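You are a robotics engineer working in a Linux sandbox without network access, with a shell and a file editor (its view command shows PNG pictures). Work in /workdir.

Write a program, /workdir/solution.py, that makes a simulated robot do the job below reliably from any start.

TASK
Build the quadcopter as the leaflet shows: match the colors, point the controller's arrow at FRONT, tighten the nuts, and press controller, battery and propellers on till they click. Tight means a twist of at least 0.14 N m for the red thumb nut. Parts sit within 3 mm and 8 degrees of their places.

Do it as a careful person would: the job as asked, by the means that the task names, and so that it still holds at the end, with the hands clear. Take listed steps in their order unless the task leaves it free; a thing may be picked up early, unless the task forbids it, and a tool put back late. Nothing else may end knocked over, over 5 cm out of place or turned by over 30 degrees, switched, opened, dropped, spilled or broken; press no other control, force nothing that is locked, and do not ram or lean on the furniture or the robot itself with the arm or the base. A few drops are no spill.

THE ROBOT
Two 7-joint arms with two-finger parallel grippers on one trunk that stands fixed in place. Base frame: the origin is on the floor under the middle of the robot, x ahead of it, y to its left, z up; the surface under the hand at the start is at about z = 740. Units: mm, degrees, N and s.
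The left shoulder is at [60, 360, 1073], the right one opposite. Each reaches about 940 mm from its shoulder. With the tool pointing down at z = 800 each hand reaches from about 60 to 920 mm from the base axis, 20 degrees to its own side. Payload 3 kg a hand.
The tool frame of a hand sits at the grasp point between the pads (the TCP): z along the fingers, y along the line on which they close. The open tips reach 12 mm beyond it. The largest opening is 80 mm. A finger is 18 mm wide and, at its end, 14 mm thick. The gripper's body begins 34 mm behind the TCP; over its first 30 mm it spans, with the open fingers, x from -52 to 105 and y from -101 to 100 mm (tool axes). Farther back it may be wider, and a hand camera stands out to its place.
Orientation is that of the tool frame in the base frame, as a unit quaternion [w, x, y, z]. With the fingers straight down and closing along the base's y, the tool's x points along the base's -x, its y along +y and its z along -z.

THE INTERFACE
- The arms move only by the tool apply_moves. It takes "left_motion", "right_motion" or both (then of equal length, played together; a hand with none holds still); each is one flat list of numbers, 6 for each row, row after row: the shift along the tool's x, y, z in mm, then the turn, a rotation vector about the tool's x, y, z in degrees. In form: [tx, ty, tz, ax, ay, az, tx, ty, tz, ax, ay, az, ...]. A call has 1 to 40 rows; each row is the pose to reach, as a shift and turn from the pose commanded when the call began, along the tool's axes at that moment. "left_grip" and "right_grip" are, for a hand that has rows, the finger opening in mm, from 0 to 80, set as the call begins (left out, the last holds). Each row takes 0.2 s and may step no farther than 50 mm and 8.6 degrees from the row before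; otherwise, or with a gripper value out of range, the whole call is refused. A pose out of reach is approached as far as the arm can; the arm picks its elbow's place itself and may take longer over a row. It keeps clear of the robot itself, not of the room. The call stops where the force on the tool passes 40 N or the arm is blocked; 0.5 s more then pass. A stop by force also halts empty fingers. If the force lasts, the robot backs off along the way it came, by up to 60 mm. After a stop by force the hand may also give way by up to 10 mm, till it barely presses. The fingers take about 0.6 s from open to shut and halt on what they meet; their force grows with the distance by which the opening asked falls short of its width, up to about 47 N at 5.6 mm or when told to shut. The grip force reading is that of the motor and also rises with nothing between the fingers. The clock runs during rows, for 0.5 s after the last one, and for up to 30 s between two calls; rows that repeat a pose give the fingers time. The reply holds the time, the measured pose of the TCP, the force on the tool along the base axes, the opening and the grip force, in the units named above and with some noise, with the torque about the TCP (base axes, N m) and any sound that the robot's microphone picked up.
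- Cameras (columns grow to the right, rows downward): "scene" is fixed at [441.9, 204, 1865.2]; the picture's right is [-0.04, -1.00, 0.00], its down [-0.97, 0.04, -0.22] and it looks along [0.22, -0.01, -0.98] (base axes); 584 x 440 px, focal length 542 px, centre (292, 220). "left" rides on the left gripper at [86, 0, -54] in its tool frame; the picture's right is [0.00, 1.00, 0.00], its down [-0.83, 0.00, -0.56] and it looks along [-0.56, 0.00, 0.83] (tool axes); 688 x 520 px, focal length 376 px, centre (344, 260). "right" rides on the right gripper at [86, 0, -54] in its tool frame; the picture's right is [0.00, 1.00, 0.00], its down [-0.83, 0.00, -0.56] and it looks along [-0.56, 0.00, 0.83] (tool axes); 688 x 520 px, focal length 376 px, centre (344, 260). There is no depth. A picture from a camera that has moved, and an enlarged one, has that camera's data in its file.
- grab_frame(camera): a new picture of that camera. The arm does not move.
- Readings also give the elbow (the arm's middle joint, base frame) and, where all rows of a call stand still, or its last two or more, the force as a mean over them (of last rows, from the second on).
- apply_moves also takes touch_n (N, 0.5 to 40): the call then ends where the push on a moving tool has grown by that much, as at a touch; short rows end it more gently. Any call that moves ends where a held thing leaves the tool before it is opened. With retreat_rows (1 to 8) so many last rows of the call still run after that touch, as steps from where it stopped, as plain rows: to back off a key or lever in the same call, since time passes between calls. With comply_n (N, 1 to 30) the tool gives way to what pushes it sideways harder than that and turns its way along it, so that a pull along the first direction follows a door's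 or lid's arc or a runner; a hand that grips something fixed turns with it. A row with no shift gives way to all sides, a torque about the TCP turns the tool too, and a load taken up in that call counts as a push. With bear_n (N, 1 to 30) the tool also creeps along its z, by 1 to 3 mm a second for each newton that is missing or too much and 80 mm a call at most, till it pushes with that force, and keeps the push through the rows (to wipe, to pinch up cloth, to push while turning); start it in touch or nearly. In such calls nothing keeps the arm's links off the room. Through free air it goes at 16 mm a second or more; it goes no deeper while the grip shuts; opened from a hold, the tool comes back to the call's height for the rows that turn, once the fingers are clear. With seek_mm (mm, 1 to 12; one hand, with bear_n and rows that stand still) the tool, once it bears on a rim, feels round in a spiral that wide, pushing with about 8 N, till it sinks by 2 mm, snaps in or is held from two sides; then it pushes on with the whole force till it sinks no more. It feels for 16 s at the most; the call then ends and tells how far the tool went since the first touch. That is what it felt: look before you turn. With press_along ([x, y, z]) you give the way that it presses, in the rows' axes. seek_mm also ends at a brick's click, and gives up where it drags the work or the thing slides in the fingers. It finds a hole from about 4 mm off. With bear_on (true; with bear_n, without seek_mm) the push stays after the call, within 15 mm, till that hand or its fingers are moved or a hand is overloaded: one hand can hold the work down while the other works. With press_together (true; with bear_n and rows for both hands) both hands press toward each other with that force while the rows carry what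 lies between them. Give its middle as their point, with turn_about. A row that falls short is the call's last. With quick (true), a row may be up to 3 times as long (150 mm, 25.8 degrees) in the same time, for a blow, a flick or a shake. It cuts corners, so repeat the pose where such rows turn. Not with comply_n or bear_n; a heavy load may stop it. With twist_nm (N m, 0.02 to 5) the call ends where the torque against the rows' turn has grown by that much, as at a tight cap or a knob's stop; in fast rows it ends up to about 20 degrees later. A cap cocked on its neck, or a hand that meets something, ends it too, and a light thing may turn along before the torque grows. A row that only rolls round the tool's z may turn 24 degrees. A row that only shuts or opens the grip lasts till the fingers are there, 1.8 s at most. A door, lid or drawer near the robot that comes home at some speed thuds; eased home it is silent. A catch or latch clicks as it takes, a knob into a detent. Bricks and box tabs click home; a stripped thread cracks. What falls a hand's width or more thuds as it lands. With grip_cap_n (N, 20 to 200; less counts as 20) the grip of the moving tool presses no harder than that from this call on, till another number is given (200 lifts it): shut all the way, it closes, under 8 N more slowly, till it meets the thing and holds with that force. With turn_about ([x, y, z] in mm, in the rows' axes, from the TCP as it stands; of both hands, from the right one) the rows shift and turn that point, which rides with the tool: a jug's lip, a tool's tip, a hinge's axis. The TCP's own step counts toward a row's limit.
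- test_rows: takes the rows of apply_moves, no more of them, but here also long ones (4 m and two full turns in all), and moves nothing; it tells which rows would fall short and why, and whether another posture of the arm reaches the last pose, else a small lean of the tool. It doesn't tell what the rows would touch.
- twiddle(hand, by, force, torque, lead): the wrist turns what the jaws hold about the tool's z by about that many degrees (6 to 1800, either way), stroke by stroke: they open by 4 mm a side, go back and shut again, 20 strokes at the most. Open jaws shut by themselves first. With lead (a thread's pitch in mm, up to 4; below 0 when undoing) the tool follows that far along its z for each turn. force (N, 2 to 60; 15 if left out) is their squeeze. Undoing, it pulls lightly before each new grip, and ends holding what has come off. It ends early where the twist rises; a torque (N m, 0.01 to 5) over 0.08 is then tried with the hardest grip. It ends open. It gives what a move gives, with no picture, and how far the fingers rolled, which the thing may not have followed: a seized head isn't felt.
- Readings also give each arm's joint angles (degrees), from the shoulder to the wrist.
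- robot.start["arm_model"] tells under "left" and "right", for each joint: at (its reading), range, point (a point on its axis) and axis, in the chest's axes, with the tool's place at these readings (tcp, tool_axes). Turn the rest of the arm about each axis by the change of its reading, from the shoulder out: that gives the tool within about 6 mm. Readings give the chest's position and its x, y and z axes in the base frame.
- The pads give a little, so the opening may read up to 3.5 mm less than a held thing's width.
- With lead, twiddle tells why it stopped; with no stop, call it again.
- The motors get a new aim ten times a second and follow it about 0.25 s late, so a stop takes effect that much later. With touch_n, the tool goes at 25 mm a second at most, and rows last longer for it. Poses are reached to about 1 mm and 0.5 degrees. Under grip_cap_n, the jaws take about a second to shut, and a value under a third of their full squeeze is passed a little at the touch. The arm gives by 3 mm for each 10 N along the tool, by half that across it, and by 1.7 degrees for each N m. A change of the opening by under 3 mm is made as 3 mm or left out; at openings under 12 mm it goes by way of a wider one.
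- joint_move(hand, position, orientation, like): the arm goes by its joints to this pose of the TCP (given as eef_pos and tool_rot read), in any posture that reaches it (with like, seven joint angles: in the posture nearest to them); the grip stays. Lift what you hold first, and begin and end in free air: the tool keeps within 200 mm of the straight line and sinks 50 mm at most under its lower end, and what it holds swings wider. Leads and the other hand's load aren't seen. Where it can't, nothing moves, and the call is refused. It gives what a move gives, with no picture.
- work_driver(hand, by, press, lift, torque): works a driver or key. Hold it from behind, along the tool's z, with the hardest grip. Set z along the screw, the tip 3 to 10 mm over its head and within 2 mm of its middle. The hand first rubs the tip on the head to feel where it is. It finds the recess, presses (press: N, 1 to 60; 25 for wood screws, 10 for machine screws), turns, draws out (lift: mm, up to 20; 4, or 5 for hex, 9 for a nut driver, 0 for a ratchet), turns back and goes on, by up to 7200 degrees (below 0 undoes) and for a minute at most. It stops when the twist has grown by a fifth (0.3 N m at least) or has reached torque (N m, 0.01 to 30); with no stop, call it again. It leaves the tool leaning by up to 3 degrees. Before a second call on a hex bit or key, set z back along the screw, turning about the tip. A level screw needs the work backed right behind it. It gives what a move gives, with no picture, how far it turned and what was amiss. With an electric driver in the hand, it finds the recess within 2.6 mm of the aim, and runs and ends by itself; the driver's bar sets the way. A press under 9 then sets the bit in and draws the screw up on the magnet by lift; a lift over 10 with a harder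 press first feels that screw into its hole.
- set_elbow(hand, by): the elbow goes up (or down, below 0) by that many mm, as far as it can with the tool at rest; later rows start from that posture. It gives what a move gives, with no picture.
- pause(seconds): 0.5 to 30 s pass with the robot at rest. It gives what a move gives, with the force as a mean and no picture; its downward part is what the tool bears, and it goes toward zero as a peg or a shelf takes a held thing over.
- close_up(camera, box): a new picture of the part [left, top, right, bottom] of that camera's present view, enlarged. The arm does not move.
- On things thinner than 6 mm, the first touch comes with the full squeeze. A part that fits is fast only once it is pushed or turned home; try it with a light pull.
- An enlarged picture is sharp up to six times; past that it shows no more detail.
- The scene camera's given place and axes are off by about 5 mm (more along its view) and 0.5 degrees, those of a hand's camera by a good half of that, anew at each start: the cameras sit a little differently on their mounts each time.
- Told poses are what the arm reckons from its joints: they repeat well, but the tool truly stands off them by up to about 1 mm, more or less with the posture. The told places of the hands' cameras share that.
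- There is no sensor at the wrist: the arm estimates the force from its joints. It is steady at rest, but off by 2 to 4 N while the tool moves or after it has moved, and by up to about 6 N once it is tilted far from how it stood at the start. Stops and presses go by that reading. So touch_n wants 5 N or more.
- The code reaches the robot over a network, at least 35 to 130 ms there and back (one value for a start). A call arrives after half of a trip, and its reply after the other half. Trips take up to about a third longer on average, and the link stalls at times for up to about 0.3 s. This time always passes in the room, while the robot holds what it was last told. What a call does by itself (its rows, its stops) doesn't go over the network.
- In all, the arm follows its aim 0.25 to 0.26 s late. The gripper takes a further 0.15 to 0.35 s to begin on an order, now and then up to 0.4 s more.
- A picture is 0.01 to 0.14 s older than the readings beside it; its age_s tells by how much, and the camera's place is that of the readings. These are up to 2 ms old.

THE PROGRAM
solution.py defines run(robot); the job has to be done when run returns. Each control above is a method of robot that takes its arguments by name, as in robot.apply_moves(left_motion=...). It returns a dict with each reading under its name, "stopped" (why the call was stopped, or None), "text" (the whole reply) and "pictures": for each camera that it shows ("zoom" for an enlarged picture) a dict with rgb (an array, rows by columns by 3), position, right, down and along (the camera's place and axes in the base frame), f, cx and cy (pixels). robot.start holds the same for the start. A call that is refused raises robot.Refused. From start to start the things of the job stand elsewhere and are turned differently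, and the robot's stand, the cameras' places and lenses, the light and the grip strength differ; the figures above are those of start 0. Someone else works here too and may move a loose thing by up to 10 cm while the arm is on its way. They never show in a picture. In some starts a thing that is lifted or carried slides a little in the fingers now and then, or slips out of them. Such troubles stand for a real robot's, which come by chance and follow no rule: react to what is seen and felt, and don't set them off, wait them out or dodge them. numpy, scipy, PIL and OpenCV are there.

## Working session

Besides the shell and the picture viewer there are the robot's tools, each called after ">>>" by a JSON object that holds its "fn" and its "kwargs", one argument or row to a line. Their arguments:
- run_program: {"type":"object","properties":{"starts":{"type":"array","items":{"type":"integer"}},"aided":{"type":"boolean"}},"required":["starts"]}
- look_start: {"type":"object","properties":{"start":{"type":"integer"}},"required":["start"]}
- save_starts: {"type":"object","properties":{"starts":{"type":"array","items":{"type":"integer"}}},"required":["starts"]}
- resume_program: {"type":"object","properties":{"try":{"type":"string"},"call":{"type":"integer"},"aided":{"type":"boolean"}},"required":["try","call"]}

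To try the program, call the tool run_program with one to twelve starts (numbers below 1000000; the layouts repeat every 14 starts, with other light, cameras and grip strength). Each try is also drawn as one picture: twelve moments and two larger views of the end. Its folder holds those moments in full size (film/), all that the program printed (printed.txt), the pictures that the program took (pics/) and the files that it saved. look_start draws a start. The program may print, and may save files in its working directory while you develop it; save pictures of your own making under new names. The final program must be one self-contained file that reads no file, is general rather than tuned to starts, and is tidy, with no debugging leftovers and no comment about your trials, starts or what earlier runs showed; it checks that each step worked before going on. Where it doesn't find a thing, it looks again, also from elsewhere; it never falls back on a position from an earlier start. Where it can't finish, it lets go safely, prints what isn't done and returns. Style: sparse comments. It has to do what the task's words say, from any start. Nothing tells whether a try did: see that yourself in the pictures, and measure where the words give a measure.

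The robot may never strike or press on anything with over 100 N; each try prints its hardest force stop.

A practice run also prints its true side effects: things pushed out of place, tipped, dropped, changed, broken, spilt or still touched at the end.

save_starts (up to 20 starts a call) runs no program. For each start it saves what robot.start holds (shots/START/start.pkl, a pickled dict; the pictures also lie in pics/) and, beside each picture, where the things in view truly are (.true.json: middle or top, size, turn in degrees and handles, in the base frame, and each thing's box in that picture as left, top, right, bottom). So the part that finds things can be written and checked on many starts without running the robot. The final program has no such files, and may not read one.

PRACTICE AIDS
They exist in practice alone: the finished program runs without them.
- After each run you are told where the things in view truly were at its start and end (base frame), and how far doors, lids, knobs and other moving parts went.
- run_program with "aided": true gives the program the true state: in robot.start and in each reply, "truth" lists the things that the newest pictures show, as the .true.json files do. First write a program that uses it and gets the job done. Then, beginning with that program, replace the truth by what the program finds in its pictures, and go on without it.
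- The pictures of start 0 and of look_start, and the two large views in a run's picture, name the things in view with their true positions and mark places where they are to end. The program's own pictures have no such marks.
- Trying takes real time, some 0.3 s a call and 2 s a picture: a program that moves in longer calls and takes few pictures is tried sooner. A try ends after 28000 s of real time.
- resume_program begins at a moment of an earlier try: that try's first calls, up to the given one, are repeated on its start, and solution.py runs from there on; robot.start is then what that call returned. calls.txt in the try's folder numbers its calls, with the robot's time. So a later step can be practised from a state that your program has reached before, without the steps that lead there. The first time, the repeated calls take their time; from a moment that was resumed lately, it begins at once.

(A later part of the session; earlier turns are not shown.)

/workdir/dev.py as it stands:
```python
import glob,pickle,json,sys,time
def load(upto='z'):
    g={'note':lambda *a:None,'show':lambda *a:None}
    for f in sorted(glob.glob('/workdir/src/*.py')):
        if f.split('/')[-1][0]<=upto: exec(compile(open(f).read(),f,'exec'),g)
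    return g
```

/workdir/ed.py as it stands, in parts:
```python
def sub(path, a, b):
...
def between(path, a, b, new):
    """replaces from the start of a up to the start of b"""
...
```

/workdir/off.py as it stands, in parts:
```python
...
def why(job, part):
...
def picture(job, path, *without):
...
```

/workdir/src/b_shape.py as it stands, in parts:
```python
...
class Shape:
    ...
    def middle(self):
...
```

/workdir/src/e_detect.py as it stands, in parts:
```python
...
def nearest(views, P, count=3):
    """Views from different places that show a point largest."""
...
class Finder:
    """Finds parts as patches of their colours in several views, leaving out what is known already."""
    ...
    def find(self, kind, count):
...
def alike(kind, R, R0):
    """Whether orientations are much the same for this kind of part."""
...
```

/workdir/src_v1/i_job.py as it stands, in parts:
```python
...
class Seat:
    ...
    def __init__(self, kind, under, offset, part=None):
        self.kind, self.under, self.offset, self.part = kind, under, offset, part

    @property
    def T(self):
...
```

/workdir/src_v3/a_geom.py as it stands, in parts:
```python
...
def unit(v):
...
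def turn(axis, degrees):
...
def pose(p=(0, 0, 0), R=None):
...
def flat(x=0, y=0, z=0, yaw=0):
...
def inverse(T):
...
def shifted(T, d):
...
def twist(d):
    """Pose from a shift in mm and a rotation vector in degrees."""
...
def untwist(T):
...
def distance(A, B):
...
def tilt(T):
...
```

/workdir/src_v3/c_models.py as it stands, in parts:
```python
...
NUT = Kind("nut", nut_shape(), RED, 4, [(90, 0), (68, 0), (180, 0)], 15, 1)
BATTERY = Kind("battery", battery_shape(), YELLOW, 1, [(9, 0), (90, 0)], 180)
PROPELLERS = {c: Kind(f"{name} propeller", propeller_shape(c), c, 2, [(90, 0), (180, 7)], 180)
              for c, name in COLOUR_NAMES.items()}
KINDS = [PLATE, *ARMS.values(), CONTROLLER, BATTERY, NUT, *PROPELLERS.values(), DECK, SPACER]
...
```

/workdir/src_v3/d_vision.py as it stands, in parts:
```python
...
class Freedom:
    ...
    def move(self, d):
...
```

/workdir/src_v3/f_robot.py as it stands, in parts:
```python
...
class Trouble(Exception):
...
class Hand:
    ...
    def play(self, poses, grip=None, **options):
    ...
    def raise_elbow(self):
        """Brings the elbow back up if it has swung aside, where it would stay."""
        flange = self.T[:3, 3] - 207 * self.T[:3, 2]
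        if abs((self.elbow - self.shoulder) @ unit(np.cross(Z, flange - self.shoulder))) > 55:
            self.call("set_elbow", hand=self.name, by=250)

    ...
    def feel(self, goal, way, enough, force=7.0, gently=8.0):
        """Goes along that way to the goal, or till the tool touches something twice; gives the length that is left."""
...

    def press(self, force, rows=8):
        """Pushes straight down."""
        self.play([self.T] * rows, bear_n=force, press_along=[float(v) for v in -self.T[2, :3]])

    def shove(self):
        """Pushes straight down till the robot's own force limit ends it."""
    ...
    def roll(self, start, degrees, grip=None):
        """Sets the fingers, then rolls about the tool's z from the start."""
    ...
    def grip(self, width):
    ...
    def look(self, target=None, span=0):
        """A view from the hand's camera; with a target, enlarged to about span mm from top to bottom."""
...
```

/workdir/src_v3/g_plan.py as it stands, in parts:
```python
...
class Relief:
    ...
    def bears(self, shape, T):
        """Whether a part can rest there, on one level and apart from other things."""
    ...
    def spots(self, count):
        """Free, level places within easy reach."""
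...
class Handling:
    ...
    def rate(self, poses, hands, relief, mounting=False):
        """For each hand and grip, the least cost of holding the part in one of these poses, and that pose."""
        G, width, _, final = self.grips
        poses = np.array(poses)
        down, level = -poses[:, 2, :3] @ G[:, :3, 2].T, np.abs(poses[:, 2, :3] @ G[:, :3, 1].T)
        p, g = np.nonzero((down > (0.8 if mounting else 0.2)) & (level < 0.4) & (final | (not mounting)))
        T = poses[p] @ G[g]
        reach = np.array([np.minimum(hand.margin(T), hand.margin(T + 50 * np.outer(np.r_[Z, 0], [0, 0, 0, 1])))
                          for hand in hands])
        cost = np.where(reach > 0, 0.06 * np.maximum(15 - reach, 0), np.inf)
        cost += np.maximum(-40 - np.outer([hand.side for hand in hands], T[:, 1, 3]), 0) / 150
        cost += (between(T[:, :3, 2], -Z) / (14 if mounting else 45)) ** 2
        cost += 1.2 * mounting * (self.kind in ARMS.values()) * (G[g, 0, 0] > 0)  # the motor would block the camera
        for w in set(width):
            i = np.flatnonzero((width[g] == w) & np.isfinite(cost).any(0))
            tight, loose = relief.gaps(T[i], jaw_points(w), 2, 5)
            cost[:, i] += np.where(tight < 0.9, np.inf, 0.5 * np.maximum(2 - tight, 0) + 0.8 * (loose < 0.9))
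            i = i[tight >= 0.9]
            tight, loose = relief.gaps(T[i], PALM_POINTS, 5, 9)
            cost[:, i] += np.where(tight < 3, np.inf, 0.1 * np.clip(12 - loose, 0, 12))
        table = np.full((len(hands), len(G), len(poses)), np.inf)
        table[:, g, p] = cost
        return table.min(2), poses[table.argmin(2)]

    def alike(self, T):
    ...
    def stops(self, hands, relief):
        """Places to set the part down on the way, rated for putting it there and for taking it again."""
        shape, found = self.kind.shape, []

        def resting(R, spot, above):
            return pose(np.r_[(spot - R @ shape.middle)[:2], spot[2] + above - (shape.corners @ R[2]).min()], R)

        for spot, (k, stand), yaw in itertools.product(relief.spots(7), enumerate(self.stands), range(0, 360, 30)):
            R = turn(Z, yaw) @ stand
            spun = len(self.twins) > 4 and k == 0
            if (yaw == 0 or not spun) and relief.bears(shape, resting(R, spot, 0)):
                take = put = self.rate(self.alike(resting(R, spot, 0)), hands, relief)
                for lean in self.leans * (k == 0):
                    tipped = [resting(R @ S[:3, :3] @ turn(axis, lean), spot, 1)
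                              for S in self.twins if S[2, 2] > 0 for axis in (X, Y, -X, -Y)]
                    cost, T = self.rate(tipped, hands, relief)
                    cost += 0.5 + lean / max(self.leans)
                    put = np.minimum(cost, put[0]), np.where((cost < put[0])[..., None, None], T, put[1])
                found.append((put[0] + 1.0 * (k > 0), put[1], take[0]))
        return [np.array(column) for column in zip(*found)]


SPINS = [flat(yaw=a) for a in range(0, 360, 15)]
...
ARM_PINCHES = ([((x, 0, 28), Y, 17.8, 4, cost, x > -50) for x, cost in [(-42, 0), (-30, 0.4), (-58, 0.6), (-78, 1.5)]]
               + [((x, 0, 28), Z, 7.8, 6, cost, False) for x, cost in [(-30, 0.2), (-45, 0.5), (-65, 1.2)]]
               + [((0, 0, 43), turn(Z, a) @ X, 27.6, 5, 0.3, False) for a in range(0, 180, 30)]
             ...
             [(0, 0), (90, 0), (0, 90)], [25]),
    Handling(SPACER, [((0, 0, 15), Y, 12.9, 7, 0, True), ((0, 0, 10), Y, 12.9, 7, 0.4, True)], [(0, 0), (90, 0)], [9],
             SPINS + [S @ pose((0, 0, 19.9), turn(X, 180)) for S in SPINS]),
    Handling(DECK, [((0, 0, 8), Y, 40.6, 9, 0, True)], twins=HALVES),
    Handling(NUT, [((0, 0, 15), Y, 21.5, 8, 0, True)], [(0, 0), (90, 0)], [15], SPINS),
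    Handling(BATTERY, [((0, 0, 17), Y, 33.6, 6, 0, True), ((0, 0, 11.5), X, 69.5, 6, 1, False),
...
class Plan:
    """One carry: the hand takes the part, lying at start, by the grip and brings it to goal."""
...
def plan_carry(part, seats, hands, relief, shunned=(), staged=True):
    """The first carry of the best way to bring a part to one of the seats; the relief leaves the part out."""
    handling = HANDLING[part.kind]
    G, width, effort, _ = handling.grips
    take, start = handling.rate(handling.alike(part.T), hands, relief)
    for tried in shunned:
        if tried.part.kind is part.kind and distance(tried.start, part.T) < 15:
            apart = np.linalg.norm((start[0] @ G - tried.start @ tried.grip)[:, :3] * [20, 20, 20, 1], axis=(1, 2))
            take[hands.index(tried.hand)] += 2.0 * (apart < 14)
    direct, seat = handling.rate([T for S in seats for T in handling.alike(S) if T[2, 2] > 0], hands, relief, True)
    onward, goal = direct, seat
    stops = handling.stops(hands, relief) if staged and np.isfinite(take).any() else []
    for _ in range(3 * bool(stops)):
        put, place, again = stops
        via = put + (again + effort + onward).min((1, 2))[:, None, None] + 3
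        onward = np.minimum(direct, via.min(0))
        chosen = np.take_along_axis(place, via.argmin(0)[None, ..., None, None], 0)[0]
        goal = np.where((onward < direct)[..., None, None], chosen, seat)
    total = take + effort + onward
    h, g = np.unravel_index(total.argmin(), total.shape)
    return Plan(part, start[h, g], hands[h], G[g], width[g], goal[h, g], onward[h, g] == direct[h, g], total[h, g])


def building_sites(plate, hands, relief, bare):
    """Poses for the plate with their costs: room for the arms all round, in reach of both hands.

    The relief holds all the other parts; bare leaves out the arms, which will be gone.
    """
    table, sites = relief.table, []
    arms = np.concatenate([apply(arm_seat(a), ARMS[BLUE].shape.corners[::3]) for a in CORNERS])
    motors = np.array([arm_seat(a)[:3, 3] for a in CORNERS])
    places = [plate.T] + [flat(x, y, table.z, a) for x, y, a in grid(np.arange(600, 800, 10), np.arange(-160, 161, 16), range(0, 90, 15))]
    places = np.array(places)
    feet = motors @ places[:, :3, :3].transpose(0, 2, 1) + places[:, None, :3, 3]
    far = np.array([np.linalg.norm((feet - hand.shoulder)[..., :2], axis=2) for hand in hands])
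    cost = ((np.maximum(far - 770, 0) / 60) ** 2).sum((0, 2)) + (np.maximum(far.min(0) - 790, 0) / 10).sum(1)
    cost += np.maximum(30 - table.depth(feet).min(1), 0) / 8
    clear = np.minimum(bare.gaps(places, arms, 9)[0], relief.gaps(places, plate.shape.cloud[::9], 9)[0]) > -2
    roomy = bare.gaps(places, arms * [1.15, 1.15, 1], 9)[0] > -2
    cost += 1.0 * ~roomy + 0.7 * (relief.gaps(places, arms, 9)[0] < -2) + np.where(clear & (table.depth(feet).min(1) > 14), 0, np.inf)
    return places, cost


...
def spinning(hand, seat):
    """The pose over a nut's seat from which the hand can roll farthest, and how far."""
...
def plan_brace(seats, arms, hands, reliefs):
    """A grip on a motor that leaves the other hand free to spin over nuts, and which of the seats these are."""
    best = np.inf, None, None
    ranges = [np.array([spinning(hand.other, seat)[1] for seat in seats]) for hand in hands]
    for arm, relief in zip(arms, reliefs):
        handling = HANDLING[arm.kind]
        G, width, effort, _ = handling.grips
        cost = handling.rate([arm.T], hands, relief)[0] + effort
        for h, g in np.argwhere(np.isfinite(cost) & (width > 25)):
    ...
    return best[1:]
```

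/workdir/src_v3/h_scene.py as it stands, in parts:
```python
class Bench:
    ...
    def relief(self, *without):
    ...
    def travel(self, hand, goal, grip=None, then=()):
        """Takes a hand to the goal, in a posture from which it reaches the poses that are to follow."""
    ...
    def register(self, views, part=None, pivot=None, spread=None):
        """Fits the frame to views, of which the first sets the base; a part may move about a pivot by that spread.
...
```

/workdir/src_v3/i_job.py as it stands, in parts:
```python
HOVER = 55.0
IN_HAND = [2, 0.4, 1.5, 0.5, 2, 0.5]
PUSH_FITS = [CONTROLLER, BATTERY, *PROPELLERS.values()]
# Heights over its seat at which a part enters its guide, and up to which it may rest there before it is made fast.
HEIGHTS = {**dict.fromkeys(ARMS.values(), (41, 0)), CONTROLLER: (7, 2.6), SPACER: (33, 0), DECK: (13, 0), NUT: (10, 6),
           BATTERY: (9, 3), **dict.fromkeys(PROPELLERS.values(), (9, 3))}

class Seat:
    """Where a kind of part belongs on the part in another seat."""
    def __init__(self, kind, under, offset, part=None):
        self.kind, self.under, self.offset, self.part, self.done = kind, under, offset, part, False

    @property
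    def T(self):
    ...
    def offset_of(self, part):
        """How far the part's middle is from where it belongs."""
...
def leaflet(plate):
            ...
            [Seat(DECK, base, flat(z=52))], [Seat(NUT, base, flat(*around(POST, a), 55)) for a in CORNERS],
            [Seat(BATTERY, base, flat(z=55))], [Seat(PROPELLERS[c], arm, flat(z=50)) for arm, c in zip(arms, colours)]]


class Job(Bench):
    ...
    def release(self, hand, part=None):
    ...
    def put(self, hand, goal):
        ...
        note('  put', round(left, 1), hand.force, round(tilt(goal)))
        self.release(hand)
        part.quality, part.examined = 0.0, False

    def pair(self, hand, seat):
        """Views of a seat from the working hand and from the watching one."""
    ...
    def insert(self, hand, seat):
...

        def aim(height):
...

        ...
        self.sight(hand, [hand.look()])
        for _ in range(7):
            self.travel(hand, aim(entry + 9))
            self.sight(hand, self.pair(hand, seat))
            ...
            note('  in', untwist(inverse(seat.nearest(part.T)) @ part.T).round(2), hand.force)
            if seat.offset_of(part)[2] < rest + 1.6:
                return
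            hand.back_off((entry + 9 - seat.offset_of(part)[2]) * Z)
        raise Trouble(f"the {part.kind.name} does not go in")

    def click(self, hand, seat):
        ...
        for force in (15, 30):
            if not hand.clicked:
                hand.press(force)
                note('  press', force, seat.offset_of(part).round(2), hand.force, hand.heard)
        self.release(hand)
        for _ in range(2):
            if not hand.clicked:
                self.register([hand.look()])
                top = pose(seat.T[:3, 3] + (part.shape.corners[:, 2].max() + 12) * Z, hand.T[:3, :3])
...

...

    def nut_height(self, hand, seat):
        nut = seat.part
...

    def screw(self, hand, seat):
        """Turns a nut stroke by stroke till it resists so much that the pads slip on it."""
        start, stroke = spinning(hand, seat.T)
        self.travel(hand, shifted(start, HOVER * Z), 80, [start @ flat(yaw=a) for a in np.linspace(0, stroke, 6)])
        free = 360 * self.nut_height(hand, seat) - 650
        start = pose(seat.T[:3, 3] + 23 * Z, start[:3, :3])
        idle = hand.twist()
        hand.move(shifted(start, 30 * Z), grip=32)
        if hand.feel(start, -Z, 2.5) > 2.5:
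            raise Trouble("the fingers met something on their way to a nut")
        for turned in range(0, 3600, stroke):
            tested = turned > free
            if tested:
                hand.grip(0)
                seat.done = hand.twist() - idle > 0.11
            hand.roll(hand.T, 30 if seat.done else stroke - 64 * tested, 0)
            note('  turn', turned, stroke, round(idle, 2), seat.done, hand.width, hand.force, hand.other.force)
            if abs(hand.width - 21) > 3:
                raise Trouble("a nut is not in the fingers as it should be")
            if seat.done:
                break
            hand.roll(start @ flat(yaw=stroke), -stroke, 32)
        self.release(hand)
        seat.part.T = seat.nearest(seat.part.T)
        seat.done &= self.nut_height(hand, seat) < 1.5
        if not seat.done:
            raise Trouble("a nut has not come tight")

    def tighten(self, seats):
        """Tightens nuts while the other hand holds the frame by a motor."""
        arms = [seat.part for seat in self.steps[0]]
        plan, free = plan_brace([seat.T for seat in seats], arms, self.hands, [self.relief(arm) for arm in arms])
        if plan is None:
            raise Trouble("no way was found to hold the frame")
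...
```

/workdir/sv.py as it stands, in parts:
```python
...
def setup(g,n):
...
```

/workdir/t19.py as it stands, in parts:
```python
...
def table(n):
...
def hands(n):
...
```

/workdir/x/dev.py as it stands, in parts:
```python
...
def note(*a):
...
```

View /workdir/v/a.png

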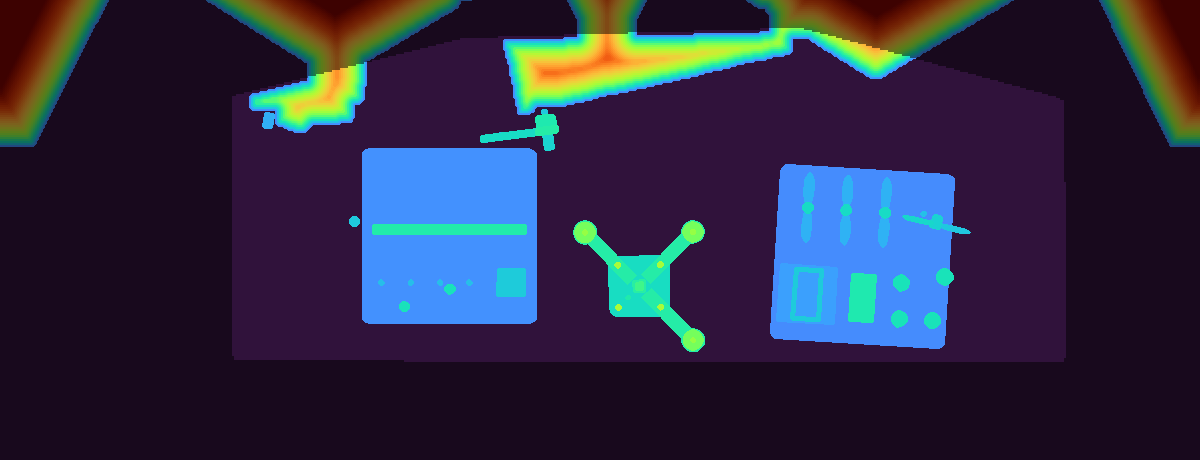

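```bash
cd /workdir && python3 - <<'E'
from ed import *
sub('g', '''        cost = np.where(reach > 0, 0.06 * np.maximum(15 - reach, 0), np.inf)
''', '''        cost = np.where(reach > -6, 0.06 * np.maximum(15 - reach, 0) + np.maximum(-reach, 0), np.inf)
''')
sub('g', '''[(-30, 0.2), (-45, 0.5), (-65, 1.2)]]''', '''[(-30, 0.2), (-45, 0.5), (-65, 1.2), (-88, 2.5)]]''')
sub('g', '''((0, 0, 10), Y, 12.9, 7, 0.4, True)], [(0, 0), (90, 0)], [9],
             SPINS''', '''((0, 0, 10), Y, 12.9, 7, 0.4, True), ((0, 0, 10), Z, 19.6, 7, 1, False)],
             [(0, 0), (90, 0)], [9], SPINS''')
sub('g', '''[((0, 0, 15), Y, 21.5, 8, 0, True)], [(0, 0), (90, 0)]''', '''[((0, 0, 15), Y, 21.5, 8, 0, True), ((0, 0, 10), Z, 19.8, 5, 1, False)], [(0, 0), (90, 0)]''')
sub('f', '''        if abs((self.elbow - self.shoulder) @ unit(np.cross(Z, flange - self.shoulder))) > 55:
''', '''        elbow = self.elbow - self.shoulder
        if abs(elbow @ unit(np.cross(Z, flange - self.shoulder))) > 55 and elbow[2] < 305:
''')
sub('f', '''    def press(self, force, rows=8):
        """Pushes straight down."""
        self.play([self.T] * rows, bear_n=force, press_along=[float(v) for v in -self.T[2, :3]])
''', '''    def press(self, force, **options):
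        """Pushes straight down."""
        self.play([self.T] * 8, bear_n=force, press_along=(-self.T[2, :3]).tolist(), **options)
''')
sub('i', '''            if seat.offset_of(part)[2] < rest + 1.6:
                return
''', '''            if seat.offset_of(part)[2] > rest + 1.6 and attempt:
                hand.press(10, seek_mm=2.5)
                note('  seek', untwist(inverse(seat.nearest(part.T)) @ part.T).round(2), hand.force)
            if seat.offset_of(part)[2] < rest + 1.6:
                return
''')
sub('i', '''        for _ in range(7):
            self.travel(hand, aim(entry + 9))''', '''        for attempt in range(7):
            self.travel(hand, aim(entry + 9))''')
E
grep -n "brace" runs/025_start33/dev.txt | head -1; grep -B3 -m1 brace runs/025_start33/dev.txt | cut -c1-100; ls runs/025_start33/ck*
```

```text
217:[509 669s 782 c90] brace right -2.1 [False  True False False] [[ -0.16   0.59  -0.79]
[504 664s 776 c88]   in [ 0.05 -0.45  5.69  0.06 -0.47  0.  ] [ 1.7 -0.5  0.4]
[508 666s 781 c90]   reg [0.75, 0.75] [0.77, 0.75] [0.3 0.1 0.2 0.1 0.  0. ]
[508 666s 781 c90]   check 0.78 [ 0.2 -0.3  5.8] 0.4
[509 669s 782 c90] brace right -2.1 [False  True False False] [[ -0.16   0.59  -0.79]
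runs/025_start33/ck118.pkl
runs/025_start33/ck146.pkl
runs/025_start33/ck179.pkl
runs/025_start33/ck213.pkl
runs/025_start33/ck251.pkl
runs/025_start33/ck279.pkl
runs/025_start33/ck306.pkl
runs/025_start33/ck31.pkl
runs/025_start33/ck332.pkl
runs/025_start33/ck360.pkl
runs/025_start33/ck390.pkl
runs/025_start33/ck416.pkl
runs/025_start33/ck441.pkl
runs/025_start33/ck46.pkl
runs/025_start33/ck483.pkl
runs/025_start33/ck509.pkl
runs/025_start33/ck533.pkl
runs/025_start33/ck582.pkl
runs/025_start33/ck616.pkl
runs/025_start33/ck653.pkl
runs/025_start33/ck67.pkl
runs/025_start33/ck678.pkl
runs/025_start33/ck714.pkl
runs/025_start33/ck738.pkl
runs/025_start33/ck786.pkl
runs/025_start33/ck79.pkl
runs/025_start33/ck820.pkl
runs/025_start33/ck856.pkl
runs/025_start33/ck885.pkl
runs/025_start33/ck89.pkl
runs/025_start33/ck920.pkl
runs/025_start33/ck945.pkl
```

```bash
cd /workdir && sed -i 's/> rest + 1.6 and attempt:/> rest + 1.6 and attempt > 1:/' src/i_job.py && python3 res.py runs/025_start33 509
```

```text
(no output)
```

>>> {"fn": "resume_program", "kwargs": {
  "try": "025_start33",
  "call": 509
}}

```text
start 33: the program ran to its end; ended at 1943 s after 795 calls; force stops 0; side effects: none; picture: runs/026_start33/film.png
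truly, at the start (base frame, mm): quadcopter belly plate middle [694.0, -29.0, 773.0], turned -175.0 degrees; orange motor arm middle [772.0, 366.0, 777.0], turned -1.0 degrees; deck spacer middle [777.0, 443.0, 750.0], turned -151.0 degrees; blue motor arm middle [771.0, 308.0, 777.0], turned -1.0 degrees; deck spacer middle [611.0, 340.0, 758.0], turned 122.0 degrees; orange motor arm middle [739.0, 155.0, 768.0], turned 0.0 degrees; deck spacer middle [651.0, 364.0, 758.0], turned -108.0 degrees; blue motor arm middle [770.0, 250.0, 777.0], turned -1.0 degrees; deck spacer middle [759.0, 407.0, 758.0], turned 125.0 degrees; battery deck middle [646.0, -265.0, 754.0], turned -87.0 degrees; orange propeller middle [778.0, -309.0, 757.0], turned 3.0 degrees; red thumb nut middle [679.0, -403.0, 758.0], turned -87.0 degrees; blue propeller middle [775.0, -251.0, 757.0], turned 3.0 degrees; red thumb nut middle [680.0, -443.0, 758.0], turned -162.0 degrees; orange propeller middle [781.0, -367.0, 757.0], turned 3.0 degrees; red thumb nut middle [625.0, -406.0, 758.0], turned -87.0 degrees
truly, at the end (base frame, mm): quadcopter belly plate middle [636.0, 1.0, 773.0], turned -94.0 degrees; orange motor arm middle [683.0, -56.0, 770.0], turned -51.0 degrees; deck spacer middle [602.0, -29.0, 782.0], turned 108.0 degrees; blue motor arm middle [691.0, 50.0, 770.0], turned 43.0 degrees; orange motor arm middle [587.0, 56.0, 770.0], turned 131.0 degrees; deck spacer middle [607.0, 35.0, 782.0], turned -81.0 degrees; blue motor arm middle [580.0, -46.0, 770.0], turned -141.0 degrees; deck spacer middle [671.0, 30.0, 782.0], turned 123.0 degrees; battery deck middle [637.0, 0.0, 798.0], turned -94.0 degrees; orange propeller middle [709.0, -88.0, 799.0], turned -51.0 degrees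; red thumb nut middle [671.0, 30.0, 805.0], turned 47.0 degrees; blue propeller middle [548.0, -72.0, 799.0], turned -141.0 degrees; red thumb nut middle [607.0, 35.0, 805.0], turned -31.0 degrees; orange propeller middle [560.0, 87.0, 799.0], turned 132.0 degrees; red thumb nut middle [666.0, -34.0, 805.0], turned -179.0 degrees; blue propeller middle [721.0, 78.0, 799.0], turned 44.0 degrees
Trouble: a nut is not in the fingers as it should be
Trouble: a nut has not come tight
Trouble: a nut has not come tight
Trouble: a nut has not come tight
undone []
```

```bash
cd /workdir; grep -v "  reg \|  hold \|  pick\|  grip\|said \['left hand out" runs/026_start33/dev.txt | sed 's/; another posture of the arm reaches the last pose//; s/ c[0-9]*\]/]/' | cut -c1-135 | grep -v "turn [0-9]* [0-9]* [-0-9.]* False 2[0-2]" | head -120
```

```text
[509 0s 587] brace right -2.0 [False  True False False] [[ -0.43   0.43  -0.79]
 [724.59 -84.67 786.24]]
[524 702s 630]   nut [-0.3 -0.2  5.9]
[532 710s 661]    twist [-0.03 -0.1   0.05  0.04 -0.05  0.06  0.04  0.09]
[555 769s 896]    twist [-0.03 -0.18 -0.08  0.04 -0.13  0.    0.   -0.07]
[566 784s 958]    twist [ 0.03 -0.04 -0.09 -0.05  0.03  0.01 -0.14 -0.09]
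[577 799s 1014]    twist [0.14 0.18 0.09 0.54 0.37 0.11 0.15 0.43]
[578 800s 1019]   turn 2256 282 0.02 True 15.9 [-13.4  13.4   5.7] [11.5 -9.9 -0.4]
[578 800s 1019] TROUBLE a nut is not in the fingers as it should be
[614 866s 1086] survey [] []
[615 870s 1088] brace left -2.1 [False  True False] [[ -0.42  -0.44  -0.79]
 [723.56  83.81 786.99]]
[633 911s 1150]   nut [-1.   0.3  5.7]
[641 919s 1177]    twist [-0.05 -0.06 -0.07 -0.17 -0.27 -0.18 -0.09 -0.14]
[662 974s 1397]    twist [-0.09 -0.15 -0.13 -0.22 -0.16 -0.12 -0.15 -0.16]
[673 989s 1462]    twist [-0.09 -0.18 -0.21 -0.15 -0.18 -0.25 -0.08 -0.25]
[684 1004s 1520]    twist [-0.17 -0.08 -0.1  -0.09 -0.12 -0.11 -0.18 -0.11]
[695 1018s 1580]    twist [-0.11  0.14  0.15 -0.   -0.02  0.22  0.04 -0.07]
[696 1020s 1586]   turn 2256 282 -0.14 True 21.1 [-2.2 -4.5  2.4] [-0.4 -0.9  1. ]
[700 1022s 1600]   nut [ 1.9 -2.3  4.4]
[700 1022s 1600] TROUBLE a nut has not come tight
[734 1066s 1653] survey [] []
[735 1070s 1656] brace left -2.2 [False  True False] [[ -0.42  -0.44  -0.8 ]
 [722.17  83.95 786.09]]
[752 1101s 1709]   nut [-0.3 -0.5 -0.6]
[760 1109s 1733]    twist [-0.21 -0.17 -0.23 -0.14 -0.23 -0.15 -0.17 -0.11]
[771 1122s 1784]    twist [-0.04  0.06  0.04  0.    0.01  0.15 -0.01 -0.02]
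[772 1123s 1790]   turn 0 282 -0.17 True 21.1 [-0.9 -2.2  1.6] [-1.6 -1.4  0.6]
[776 1126s 1804]   nut [ 1.2 -1.7  2.9]
[776 1126s 1804] TROUBLE a nut has not come tight
[810 1170s 1861] survey [] []
[811 1174s 1864] brace left -2.0 [False  True False] [[ -0.43  -0.43  -0.79]
 [722.28  83.34 786.01]]
[827 1204s 1921]   nut [ 0.  -0.1  0.2]
[835 1212s 1946]    twist [-0.17 -0.12 -0.2  -0.12 -0.11 -0.18 -0.18 -0.13]
[846 1225s 1997]    twist [-0.07  0.11  0.26  0.2   0.01  0.26  0.18 -0.04]
[847 1226s 2003]   turn 0 282 -0.15 True 21.1 [-1.5  0.7 -0.2] [-1.3 -1.4  1.8]
[851 1229s 2019]   nut [ 0.1 -0.6  0.9]
[859 1243s 2060] brace left -2.3 [False  True] [[  0.15  -0.69  -0.71]
 [558.59  93.06 788.24]]
[873 1267s 2111]   nut [-0.2  0.5  6.6]
[881 1275s 2137]    twist [-0.08 -0.07 -0.2  -0.19 -0.31 -0.2  -0.17 -0.1 ]
[906 1344s 2414]    twist [-0.06 -0.26 -0.11 -0.13 -0.18 -0.14 -0.16 -0.11]
[917 1359s 2473]    twist [-0.03 -0.01  0.15  0.07 -0.04 -0.03  0.13  0.21]
[918 1360s 2479]   turn 2256 282 -0.18 True 21.1 [-0.4  1.6  0.6] [-0.8 -0.7  1.6]
[922 1363s 2491]   nut [ 0.  -0.3  1.6]
[922 1363s 2491] TROUBLE a nut has not come tight
[959 1430s 2559] survey [] []
[960 1434s 2562] brace left -2.3 [False  True] [[  0.15  -0.69  -0.71]
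 [558.85  91.63 788.62]]
[977 1471s 2623]   nut [-0.6  0.1 -0.2]
[985 1479s 2661]    twist [-0.28 -0.13 -0.05 -0.09 -0.03 -0.13 -0.15  0.01]
[996 1491s 2726]    twist [ 0.12 -0.07 -0.02  0.1   0.06  0.01  0.18  0.13]
[997 1493s 2735]   turn 0 282 -0.08 True 20.7 [ 0.9 -0.6 -0.6] [-0.7 -2.2  1.3]
[1001 1495s 2751]   nut [-0.1  0.   1.2]
[1008 1509s 2799] brace right -2.1 [ True] [[  0.24   0.66  -0.71]
 [547.55 -78.75 788.36]]
[1023 1534s 2851]   nut [0.  1.6 4.8]
[1031 1541s 2889]    twist [-0.09  0.02 -0.   -0.07 -0.03 -0.08  0.15 -0.04]
[1050 1586s 3127]    twist [ 0.02 -0.1  -0.09 -0.06 -0.13 -0.06  0.03 -0.04]
[1061 1602s 3223]    twist [-0.08  0.    0.04  0.04  0.12 -0.06 -0.06 -0.06]
[1072 1616s 3300]    twist [ 0.   -0.06  0.02 -0.07  0.05 -0.11  0.04 -0.08]
[1083 1630s 3393]    twist [-0.02  0.06 -0.01  0.04  0.    0.03  0.14 -0.04]
[1094 1645s 3473]    twist [0.11 0.32 0.12 0.12 0.11 0.22 0.28 0.13]
[1095 1646s 3482]   turn 2256 282 -0.01 True 20.7 [-0.4 -0.7 -1.8] [-0.4  1.2  0.1]
[1099 1649s 3498]   nut [-0.5  0.8  0. ]
[1105 1660s 3538] plan battery right 0.1 True [ 651. -348.  759.] 0 33.6 tilts 0 0
[1116 1676s 3555]   holds 0.95 [ 0.9  0.2 -0.1  0.  -0.6  0.1]
[1133 1698s 3624]   in [-0.04  0.08  5.43 -0.09  0.07 -0.14] [ 1.2 -1.1  1.2]
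[1143 1709s 3678]   in [-0.06  0.05  5.36  0.   -0.03 -0.12] [1.  0.7 2.1]
[1154 1720s 3735]   in [ 0.17  0.59  5.7   0.13  0.12 -0.08] [1.7 0.2 2.3]
[1155 1737s 3836]    said ['the left tool went since the first touch: [-1.2, 1.1, -4.0]', 'heard: snap', 'stopped in row 8 (left hand):
[1155 1737s 3836]   seek [-1.27  1.13  1.79 -0.21  0.1  -0.89] [-0.3  0.8  2.1]
[1159 1740s 3844]   check 0.78 [ 0.  -0.1  1.7] 0.9
[1160 1743s 3847] plan blue propeller right 1.6 True [ 776. -251.  756.] 0 13.7 tilts 0 0
[1171 1761s 3866]   holds 0.87 [-0.1  0.  -0.2 -0.  -0.1 -0.2]
[1183 1777s 3899]   in [ 0.13 -0.32  1.39 -0.09 -0.33  0.06] [0.4 0.6 5.1]
[1184 1779s 3910]   press 15 [0.65 0.01 1.09] [-3.5 -2.  14.3] 
[1185 1781s 3923]    said ['heard: snap']
[1185 1781s 3923]   press 30 [ 0.78 -0.28 -0.11] [-8.1 -5.9 29.8] snap
[1190 1786s 3936]   check 0.72 [ 0.  0. -0.] 0.6
[1191 1789s 3938] plan orange propeller right 1.6 True [ 779. -309.  756.] 0 13.7 tilts 0 0
[1201 1802s 3952]   holds 0.85 [ 0.   0.1 -0.2  0.   0.1 -0. ]
[1213 1814s 3979]   in [ 0.49 -0.08  1.39 -0.18  0.23 -0.02] [1.4 1.1 3.1]
[1214 1817s 3990]   press 15 [ 0.89 -0.13  0.99] [-1.7 -1.5 15.5] 
[1215 1819s 4001]    said ['heard: snap']
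[1215 1819s 4001]   press 30 [ 2.03  0.39 -0.61] [-5.2 -3.2 28.4] snap
[1220 1824s 4016]   check 0.74 [-0.1  0.4  0. ] 0.4
[1221 1826s 4017] plan orange propeller right 1.9 True [ 782. -367.  756.] 0 13.7 tilts 0 0
[1230 1838s 4030]   holds 0.85 [-0.4  0.2 -0.1  0.1  0.4  0.2]
[1244 1856s 4077]   in [-0.13  0.1   7.64 -0.11  0.15 -0.08] [1.2 0.2 0.9]
[1253 1865s 4100]   in [ 0.16  0.05  1.17 -0.05  0.09  0.26] [0.9 0.7 3.4]
[1254 1867s 4113]   press 15 [0.36 0.88 0.67] [-0.3 -1.2 14.2] 
[1255 1869s 4126]    said ['heard: snap']
[1255 1869s 4126]   press 30 [ 0.98  1.5  -0.33] [-6.  -6.4 29.7] snap
[1260 1874s 4140]   check 0.66 [-0.  -0.1 -0.1] 0.9
[1261 1876s 4141] plan blue propeller right 2.7 True [ 784. -425.  756.] 0 13.7 tilts 7 8
[1273 1896s 4158]   holds 0.84 [ 0.3  0.1 -0.4 -0.  -0.2  0. ]
[1287 1915s 4191]   in [ 0.08 -0.08  1.78 -0.21 -0.25  0.1 ] [-0.3 -0.3  5. ]
[1288 1917s 4203]   press 15 [0.47 0.29 1.28] [-2.6 -2.9 13.8] 
[1289 1919s 4215]    said ['heard: snap']
[1289 1919s 4215]   press 30 [ 2.14  1.54 -0.72] [-5.8 -3.7 29.1] snap
[1294 1924s 4229]   check 0.75 [ 0.  -0.1 -0. ] 0.6
[1304 1942s 4243] END mem 227
```

View /workdir/runs/026_start33/film.png

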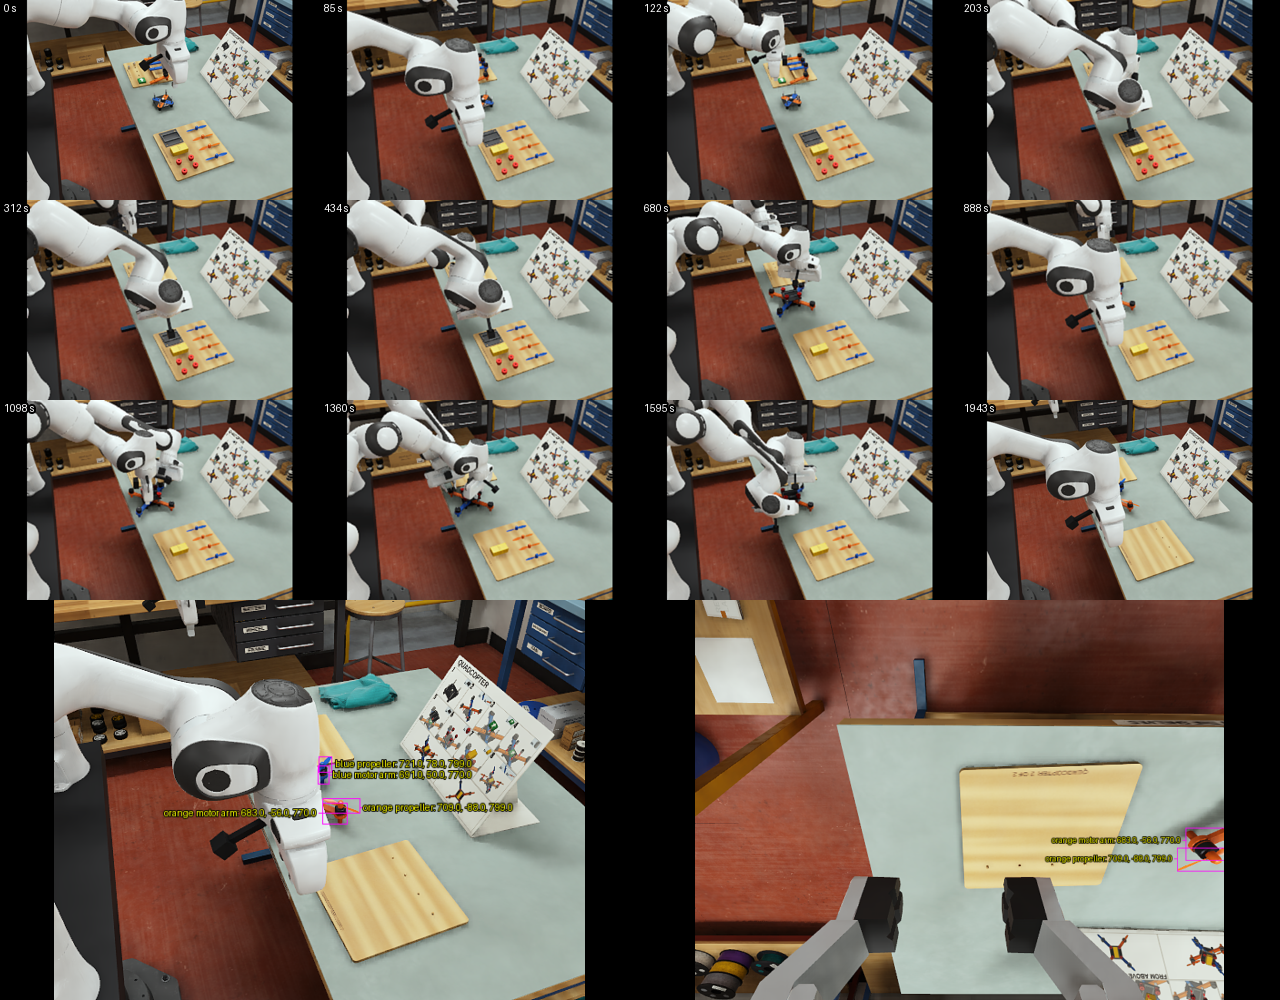

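```bash
cd /workdir && for d in runs/01[4-9]*; do echo $d $(wc -l < $d/dev.txt); done; grep -h "turn\b\|turned" runs/016_start5/dev.txt | sed 's/ c[0-9]*\]/]/' | cut -c1-190 | tail -22; grep -A1 -B1 "^\[700 \|^\[776 " runs/026_start33/dev.txt | grep reg | cut -c1-120; python3 mont.py v/a.png 1 0.85 runs/026_start33/s0700_reg.jpg runs/026_start33/s0752_reg.jpg
```

```text
runs/014_start5 29
runs/015_start5 28
runs/016_start5 55
runs/017_start5 39
runs/018_start5 26
runs/019_start5 82
[700 1022s 1600 c20]   reg [0.69, 0.64] [0.49, 0.11] [-1.8  2.7 -0.7  0.2 -0.2 -1.3]
[776 1126s 1804 c27]   reg [0.69, 0.63] [0.61, 0.01] [-1.8  2.  -0.8  0.1 -0.1 -1.2]
```

View /workdir/v/a.png

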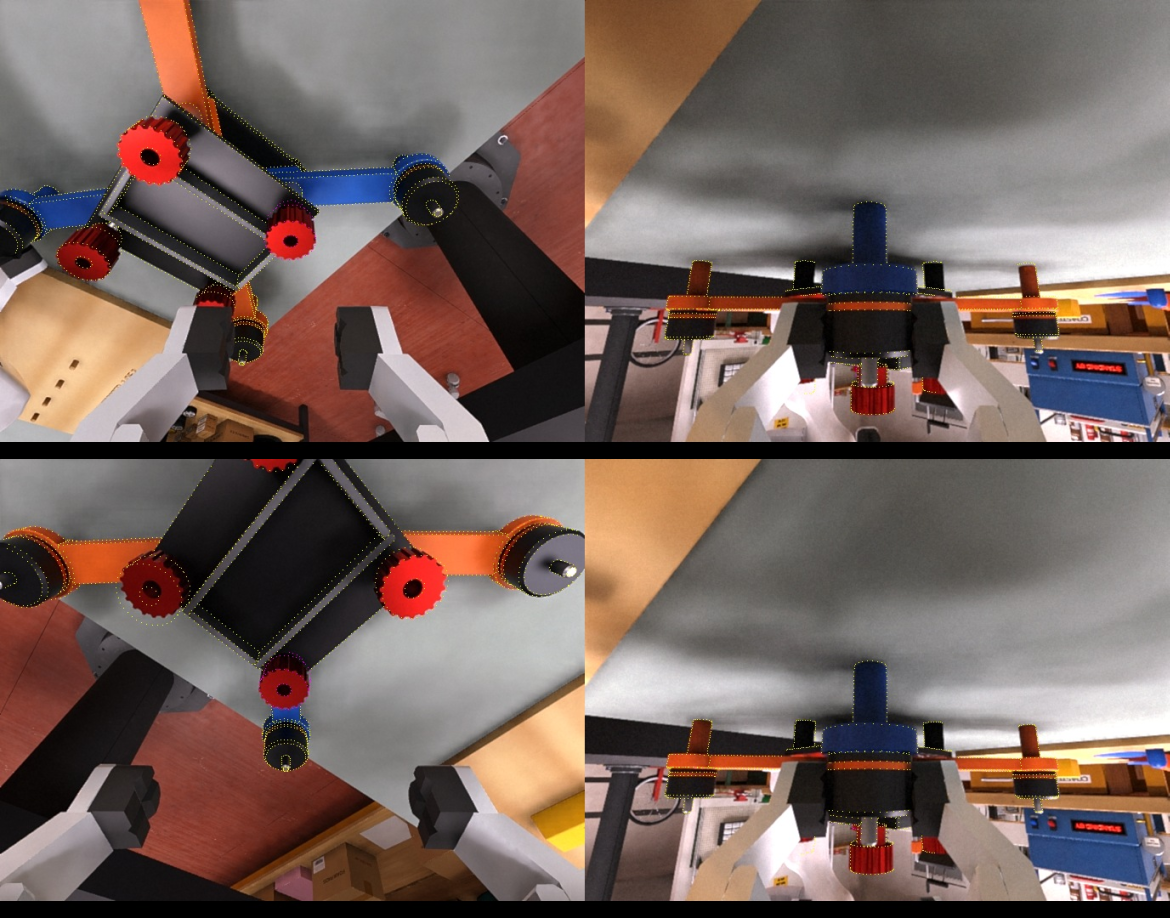

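```bash
cd /workdir && python3 - <<'E'
from ed import *
between('i', '    def nut_height(self, hand, seat):', '    def tighten(self, seats):', '''    def screw(self, hand, seat):
        """Runs a nut down in long strokes, then turns it in short ones till it resists so much that the pads slip."""
        start, stroke = spinning(hand, seat.T)
        self.travel(hand, shifted(start, HOVER * Z), 80, [start @ flat(yaw=a) for a in np.linspace(0, stroke, 6)])
        nut = seat.part
        if self.register([hand.look()], nut, nut.T, [0.3, 0.3, 2.5, 1, 1, 0]) < 0.3:
            self.built.remove(nut)
            seat.part, seat.turned = None, 0
            raise Trouble("a nut is not on its post")
        start = pose(seat.T[:3, 3] + 23 * Z, start[:3, :3])
        idle = hand.twist()
        hand.move(shifted(start, 30 * Z), grip=32)
        if hand.feel(start, -Z, 2.5) > 2.5:
            raise Trouble("the fingers met something on their way to a nut")
        for _ in range(26):
            ahead = min(stroke, THREAD - seat.turned)
            if ahead > 0:
                hand.roll(start, ahead, 0)
            else:
                hand.grip(0)
                ahead, seat.done = 64, hand.twist() - idle > 0.11
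            seat.turned += ahead
            nut.T = shifted(seat.nearest(nut.T), max(THREAD - seat.turned, 0) / 360 * Z)
            note('  turn', seat.turned, stroke, round(idle, 2), seat.done, hand.width, hand.force, hand.other.force)
            if hand.width < 10:
                raise Trouble("a nut is not in the fingers as it should be")
            hand.roll(start @ flat(yaw=ahead), -ahead, 32)
            if seat.done:
                hand.roll(start, 24, 0)
                return self.release(hand)
        raise Trouble("a nut has not come tight")

''')
sub('i', '''self.kind, self.under, self.offset, self.part, self.done = kind, under, offset, part, False
''', '''self.kind, self.under, self.offset, self.part = kind, under, offset, part
        self.done, self.turned = False, 0
''')
sub('i', '''HOVER = 55.0
''', '''HOVER = 55.0
THREAD = 2130  # degrees that a nut runs freely
''')
sub('i', 'BATTERY: (9, 3), **dict.fromkeys(PROPELLERS.values(), (9, 3))}', 'BATTERY: (7.5, 4), **dict.fromkeys(PROPELLERS.values(), (9, 2))}')
sub('i', 'Seat(BATTERY, base, flat(z=55))', 'Seat(BATTERY, base, flat(z=56.5))')
sub('i', '''        self.release(hand)
        for _ in range(2):
            if not hand.clicked:
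''', '''        if not hand.clicked:
            hand.shove()
            note('  shove held', seat.offset_of(part).round(2), hand.force, hand.heard)
        self.release(hand)
        for _ in range(2):
            if not hand.clicked:
''')
E
cat > t29.py <<'E'
import dev,sv,resource,off
g=dev.load();globals().update(g)
m=lambda s: print(s, resource.getrusage(resource.RUSAGE_SELF).ru_maxrss//1024)
m('import')
job=off.load('runs/025_start51',0); m('ck')
for p in job.loose:
    if tilt(p.T)>30 or p.kind in (NUT,): 
        off.g['plan_carry'](p,[flat(640,0,790)],job.hands,job.relief(p)); m(p.kind.name)
V,tb=sv.setup(g,3); m('setup'); F=Finder(V,tb,[])
for k in KINDS: F.find(k,k.count); m(k.name)
print({c:(a.dtype) for c,a in V[2].maps.items()})
E
python3 t29.py | tr '\n' ';'; free -m
```

```text
import 84;ck 91;orange arm 640;spacer 640;setup 640;plate 640;blue arm 640;orange arm 640;controller 640;battery 640;nut 640;blue propeller 640;orange propeller 640;deck 640;spacer 640;{12: dtype('float32'), 11: dtype('float32'), 2: dtype('float32'), np.int64(1): dtype('float32'), 8: dtype('float32'), 9: dtype('float32'), np.int64(6): dtype('float32'), 5: dtype('float32'), 4: dtype('float32'), 3: dtype('float32')};               total        used        free      shared  buff/cache   available
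Mem:            3984         401        3435          13         389        3583
Swap:              0           0           0
```

```bash
cd /workdir && python3 - <<'E'
from ed import *
sub('g', '''"""For each hand and grip, the least cost of holding the part in one of these poses, and that pose."""''', '''"""The cost of holding the part, for each hand, grip and pose."""''')
sub('g', '''        return table.min(2), poses[table.argmin(2)]
''', '''        return table
''')
between('g', '''        """Places to set the part down on the way''', '''SPINS = ''', '''        """Ways to rest the part on the way: poses, the best of them to put it in, that cost, and that of taking it again."""
        shape = self.kind.shape

        def resting(R, spot, above):
            return pose(np.r_[(spot - R @ shape.middle)[:2], spot[2] + above - (shape.corners @ R[2]).min()], R)

        for spot, (k, stand), yaw in itertools.product(relief.spots(7), enumerate(self.stands), range(0, 360, 30)):
            R = turn(Z, yaw) @ stand
            spun = len(self.twins) > 4 and k == 0
            if (yaw == 0 or not spun) and relief.bears(shape, resting(R, spot, 0)):
                ways = [(T, float(k > 0)) for T in self.alike(resting(R, spot, 0))]
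                ways += [(resting(R @ S[:3, :3] @ turn(axis, lean), spot, 1), 0.5 + lean / max(self.leans))
                         for lean in self.leans * (k == 0) for S in self.twins if S[2, 2] > 0 for axis in (X, Y, -X, -Y)]
                poses, risk = zip(*ways)
                cost = self.rate(poses, hands, relief)
                yield poses, (cost + risk).argmin(2), (cost + risk).min(2), cost[..., :len(self.twins)].min(2)


''')
between('g', '''    take, start = handling.rate(''', '''def building_sites''', '''    starts = np.array(handling.alike(part.T))
    take = handling.rate(starts, hands, relief)
    for tried in shunned:
        if tried.part.kind is part.kind and distance(tried.start, part.T) < 15:
            apart = np.linalg.norm((starts @ G[:, None] - tried.start @ tried.grip)[..., :3, :] * [20, 20, 20, 1], axis=(2, 3))
            take[hands.index(tried.hand)] += 2.0 * (apart < 14)
    seats = [T for S in seats for T in handling.alike(S) if T[2, 2] > 0]
    mount = handling.rate(seats, hands, relief, True)
    onward = direct = mount.min(2)
    stops = list(handling.stops(hands, relief)) if staged and np.isfinite(take).any() else []
    for _ in range(3 * bool(stops)):
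        via = np.array([put + (again + effort + onward).min() + 3 for *_, put, again in stops])
        onward = np.minimum(direct, via.min(0))
    total = take + (effort + onward)[..., None]
    h, g, k = np.unravel_index(total.argmin(), total.shape)
    final, goal = onward[h, g] == direct[h, g], seats[mount[h, g].argmin()]
    if not final:
        poses, best, *_ = stops[via[:, h, g].argmin()]
        goal = poses[best[h, g]]
    return Plan(part, starts[k], hands[h], G[g], width[g], goal, final, total[h, g, k])


''')
sub('g', '''handling.rate([arm.T], hands, relief)[0] + effort''', '''handling.rate([arm.T], hands, relief)[..., 0] + effort''')
E
cat > t29.py <<'E'
import dev,sv,resource,off,time
g=dev.load();globals().update(g)
m=lambda s: print(s, resource.getrusage(resource.RUSAGE_SELF).ru_maxrss//1024)
m('import')
job=off.load('runs/025_start51',0); m('ck')
for p in job.loose:
    if tilt(p.T)>30: 
        t=time.time(); pl=off.g['plan_carry'](p,[flat(640,0,790)],job.hands,job.relief(p)); m(f'{p.kind.name} {pl.cost:.1f} {time.time()-t:.0f}s')
V,tb=sv.setup(g,3); m('setup'); F=Finder(V,tb,[])
for k in KINDS: F.find(k,k.count); m(k.name)
E
python3 t29.py | tr '\n' ';'
```

```text
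import 84;ck 91;orange arm 19.1 11s 190;spacer inf 1s 190;setup 198;plate 310;blue arm 331;orange arm 343;controller 362;battery 376;nut 407;blue propeller 407;orange propeller 407;deck 407;spacer 407;
```

```bash
cd /workdir && python3 - <<'E'
import off, numpy as np
g=off.g
job = off.load('runs/025_start51', 0)
for b in job.loose:
    if g['tilt'](b.T) > 30 and b.kind.name=='spacer':
        print(b.kind.name, b.middle.round(1), b.T[:3,2].round(2), round(b.quality,2)); off.why(job,b)
off.picture(job,'v/a.png')
E
ls runs/025_start51/s00[0-4]*; python3 - <<'E'
import cv2
a=cv2.imread('/workdir/v/a.png')[:300,200:620]; import glob
b=cv2.imread(sorted(glob.glob('/workdir/runs/025_start51/s*_survey.jpg'))[0])[:520,688:1376]
cv2.imwrite('/workdir/v/b.png',cv2.hconcat([cv2.resize(a,(728,520)),b]))
E
```

```text
spacer [717.2  74.4 745.8] [-0.03 -1.   -0.01] 0.6
   w12.9 n4032 reach 3724 (best 49) jaw 0 palm 78 r&j 0 r&p 78 all 0; best jaw in reach -33.7
   w19.6 n8064 reach 4224 (best 36) jaw 0 palm 0 r&j 0 r&p 0 all 0; best jaw in reach -26.4
runs/025_start51/s0030_survey.jpg
runs/025_start51/s0041_exam.jpg
runs/025_start51/s0046_pick.jpg
```

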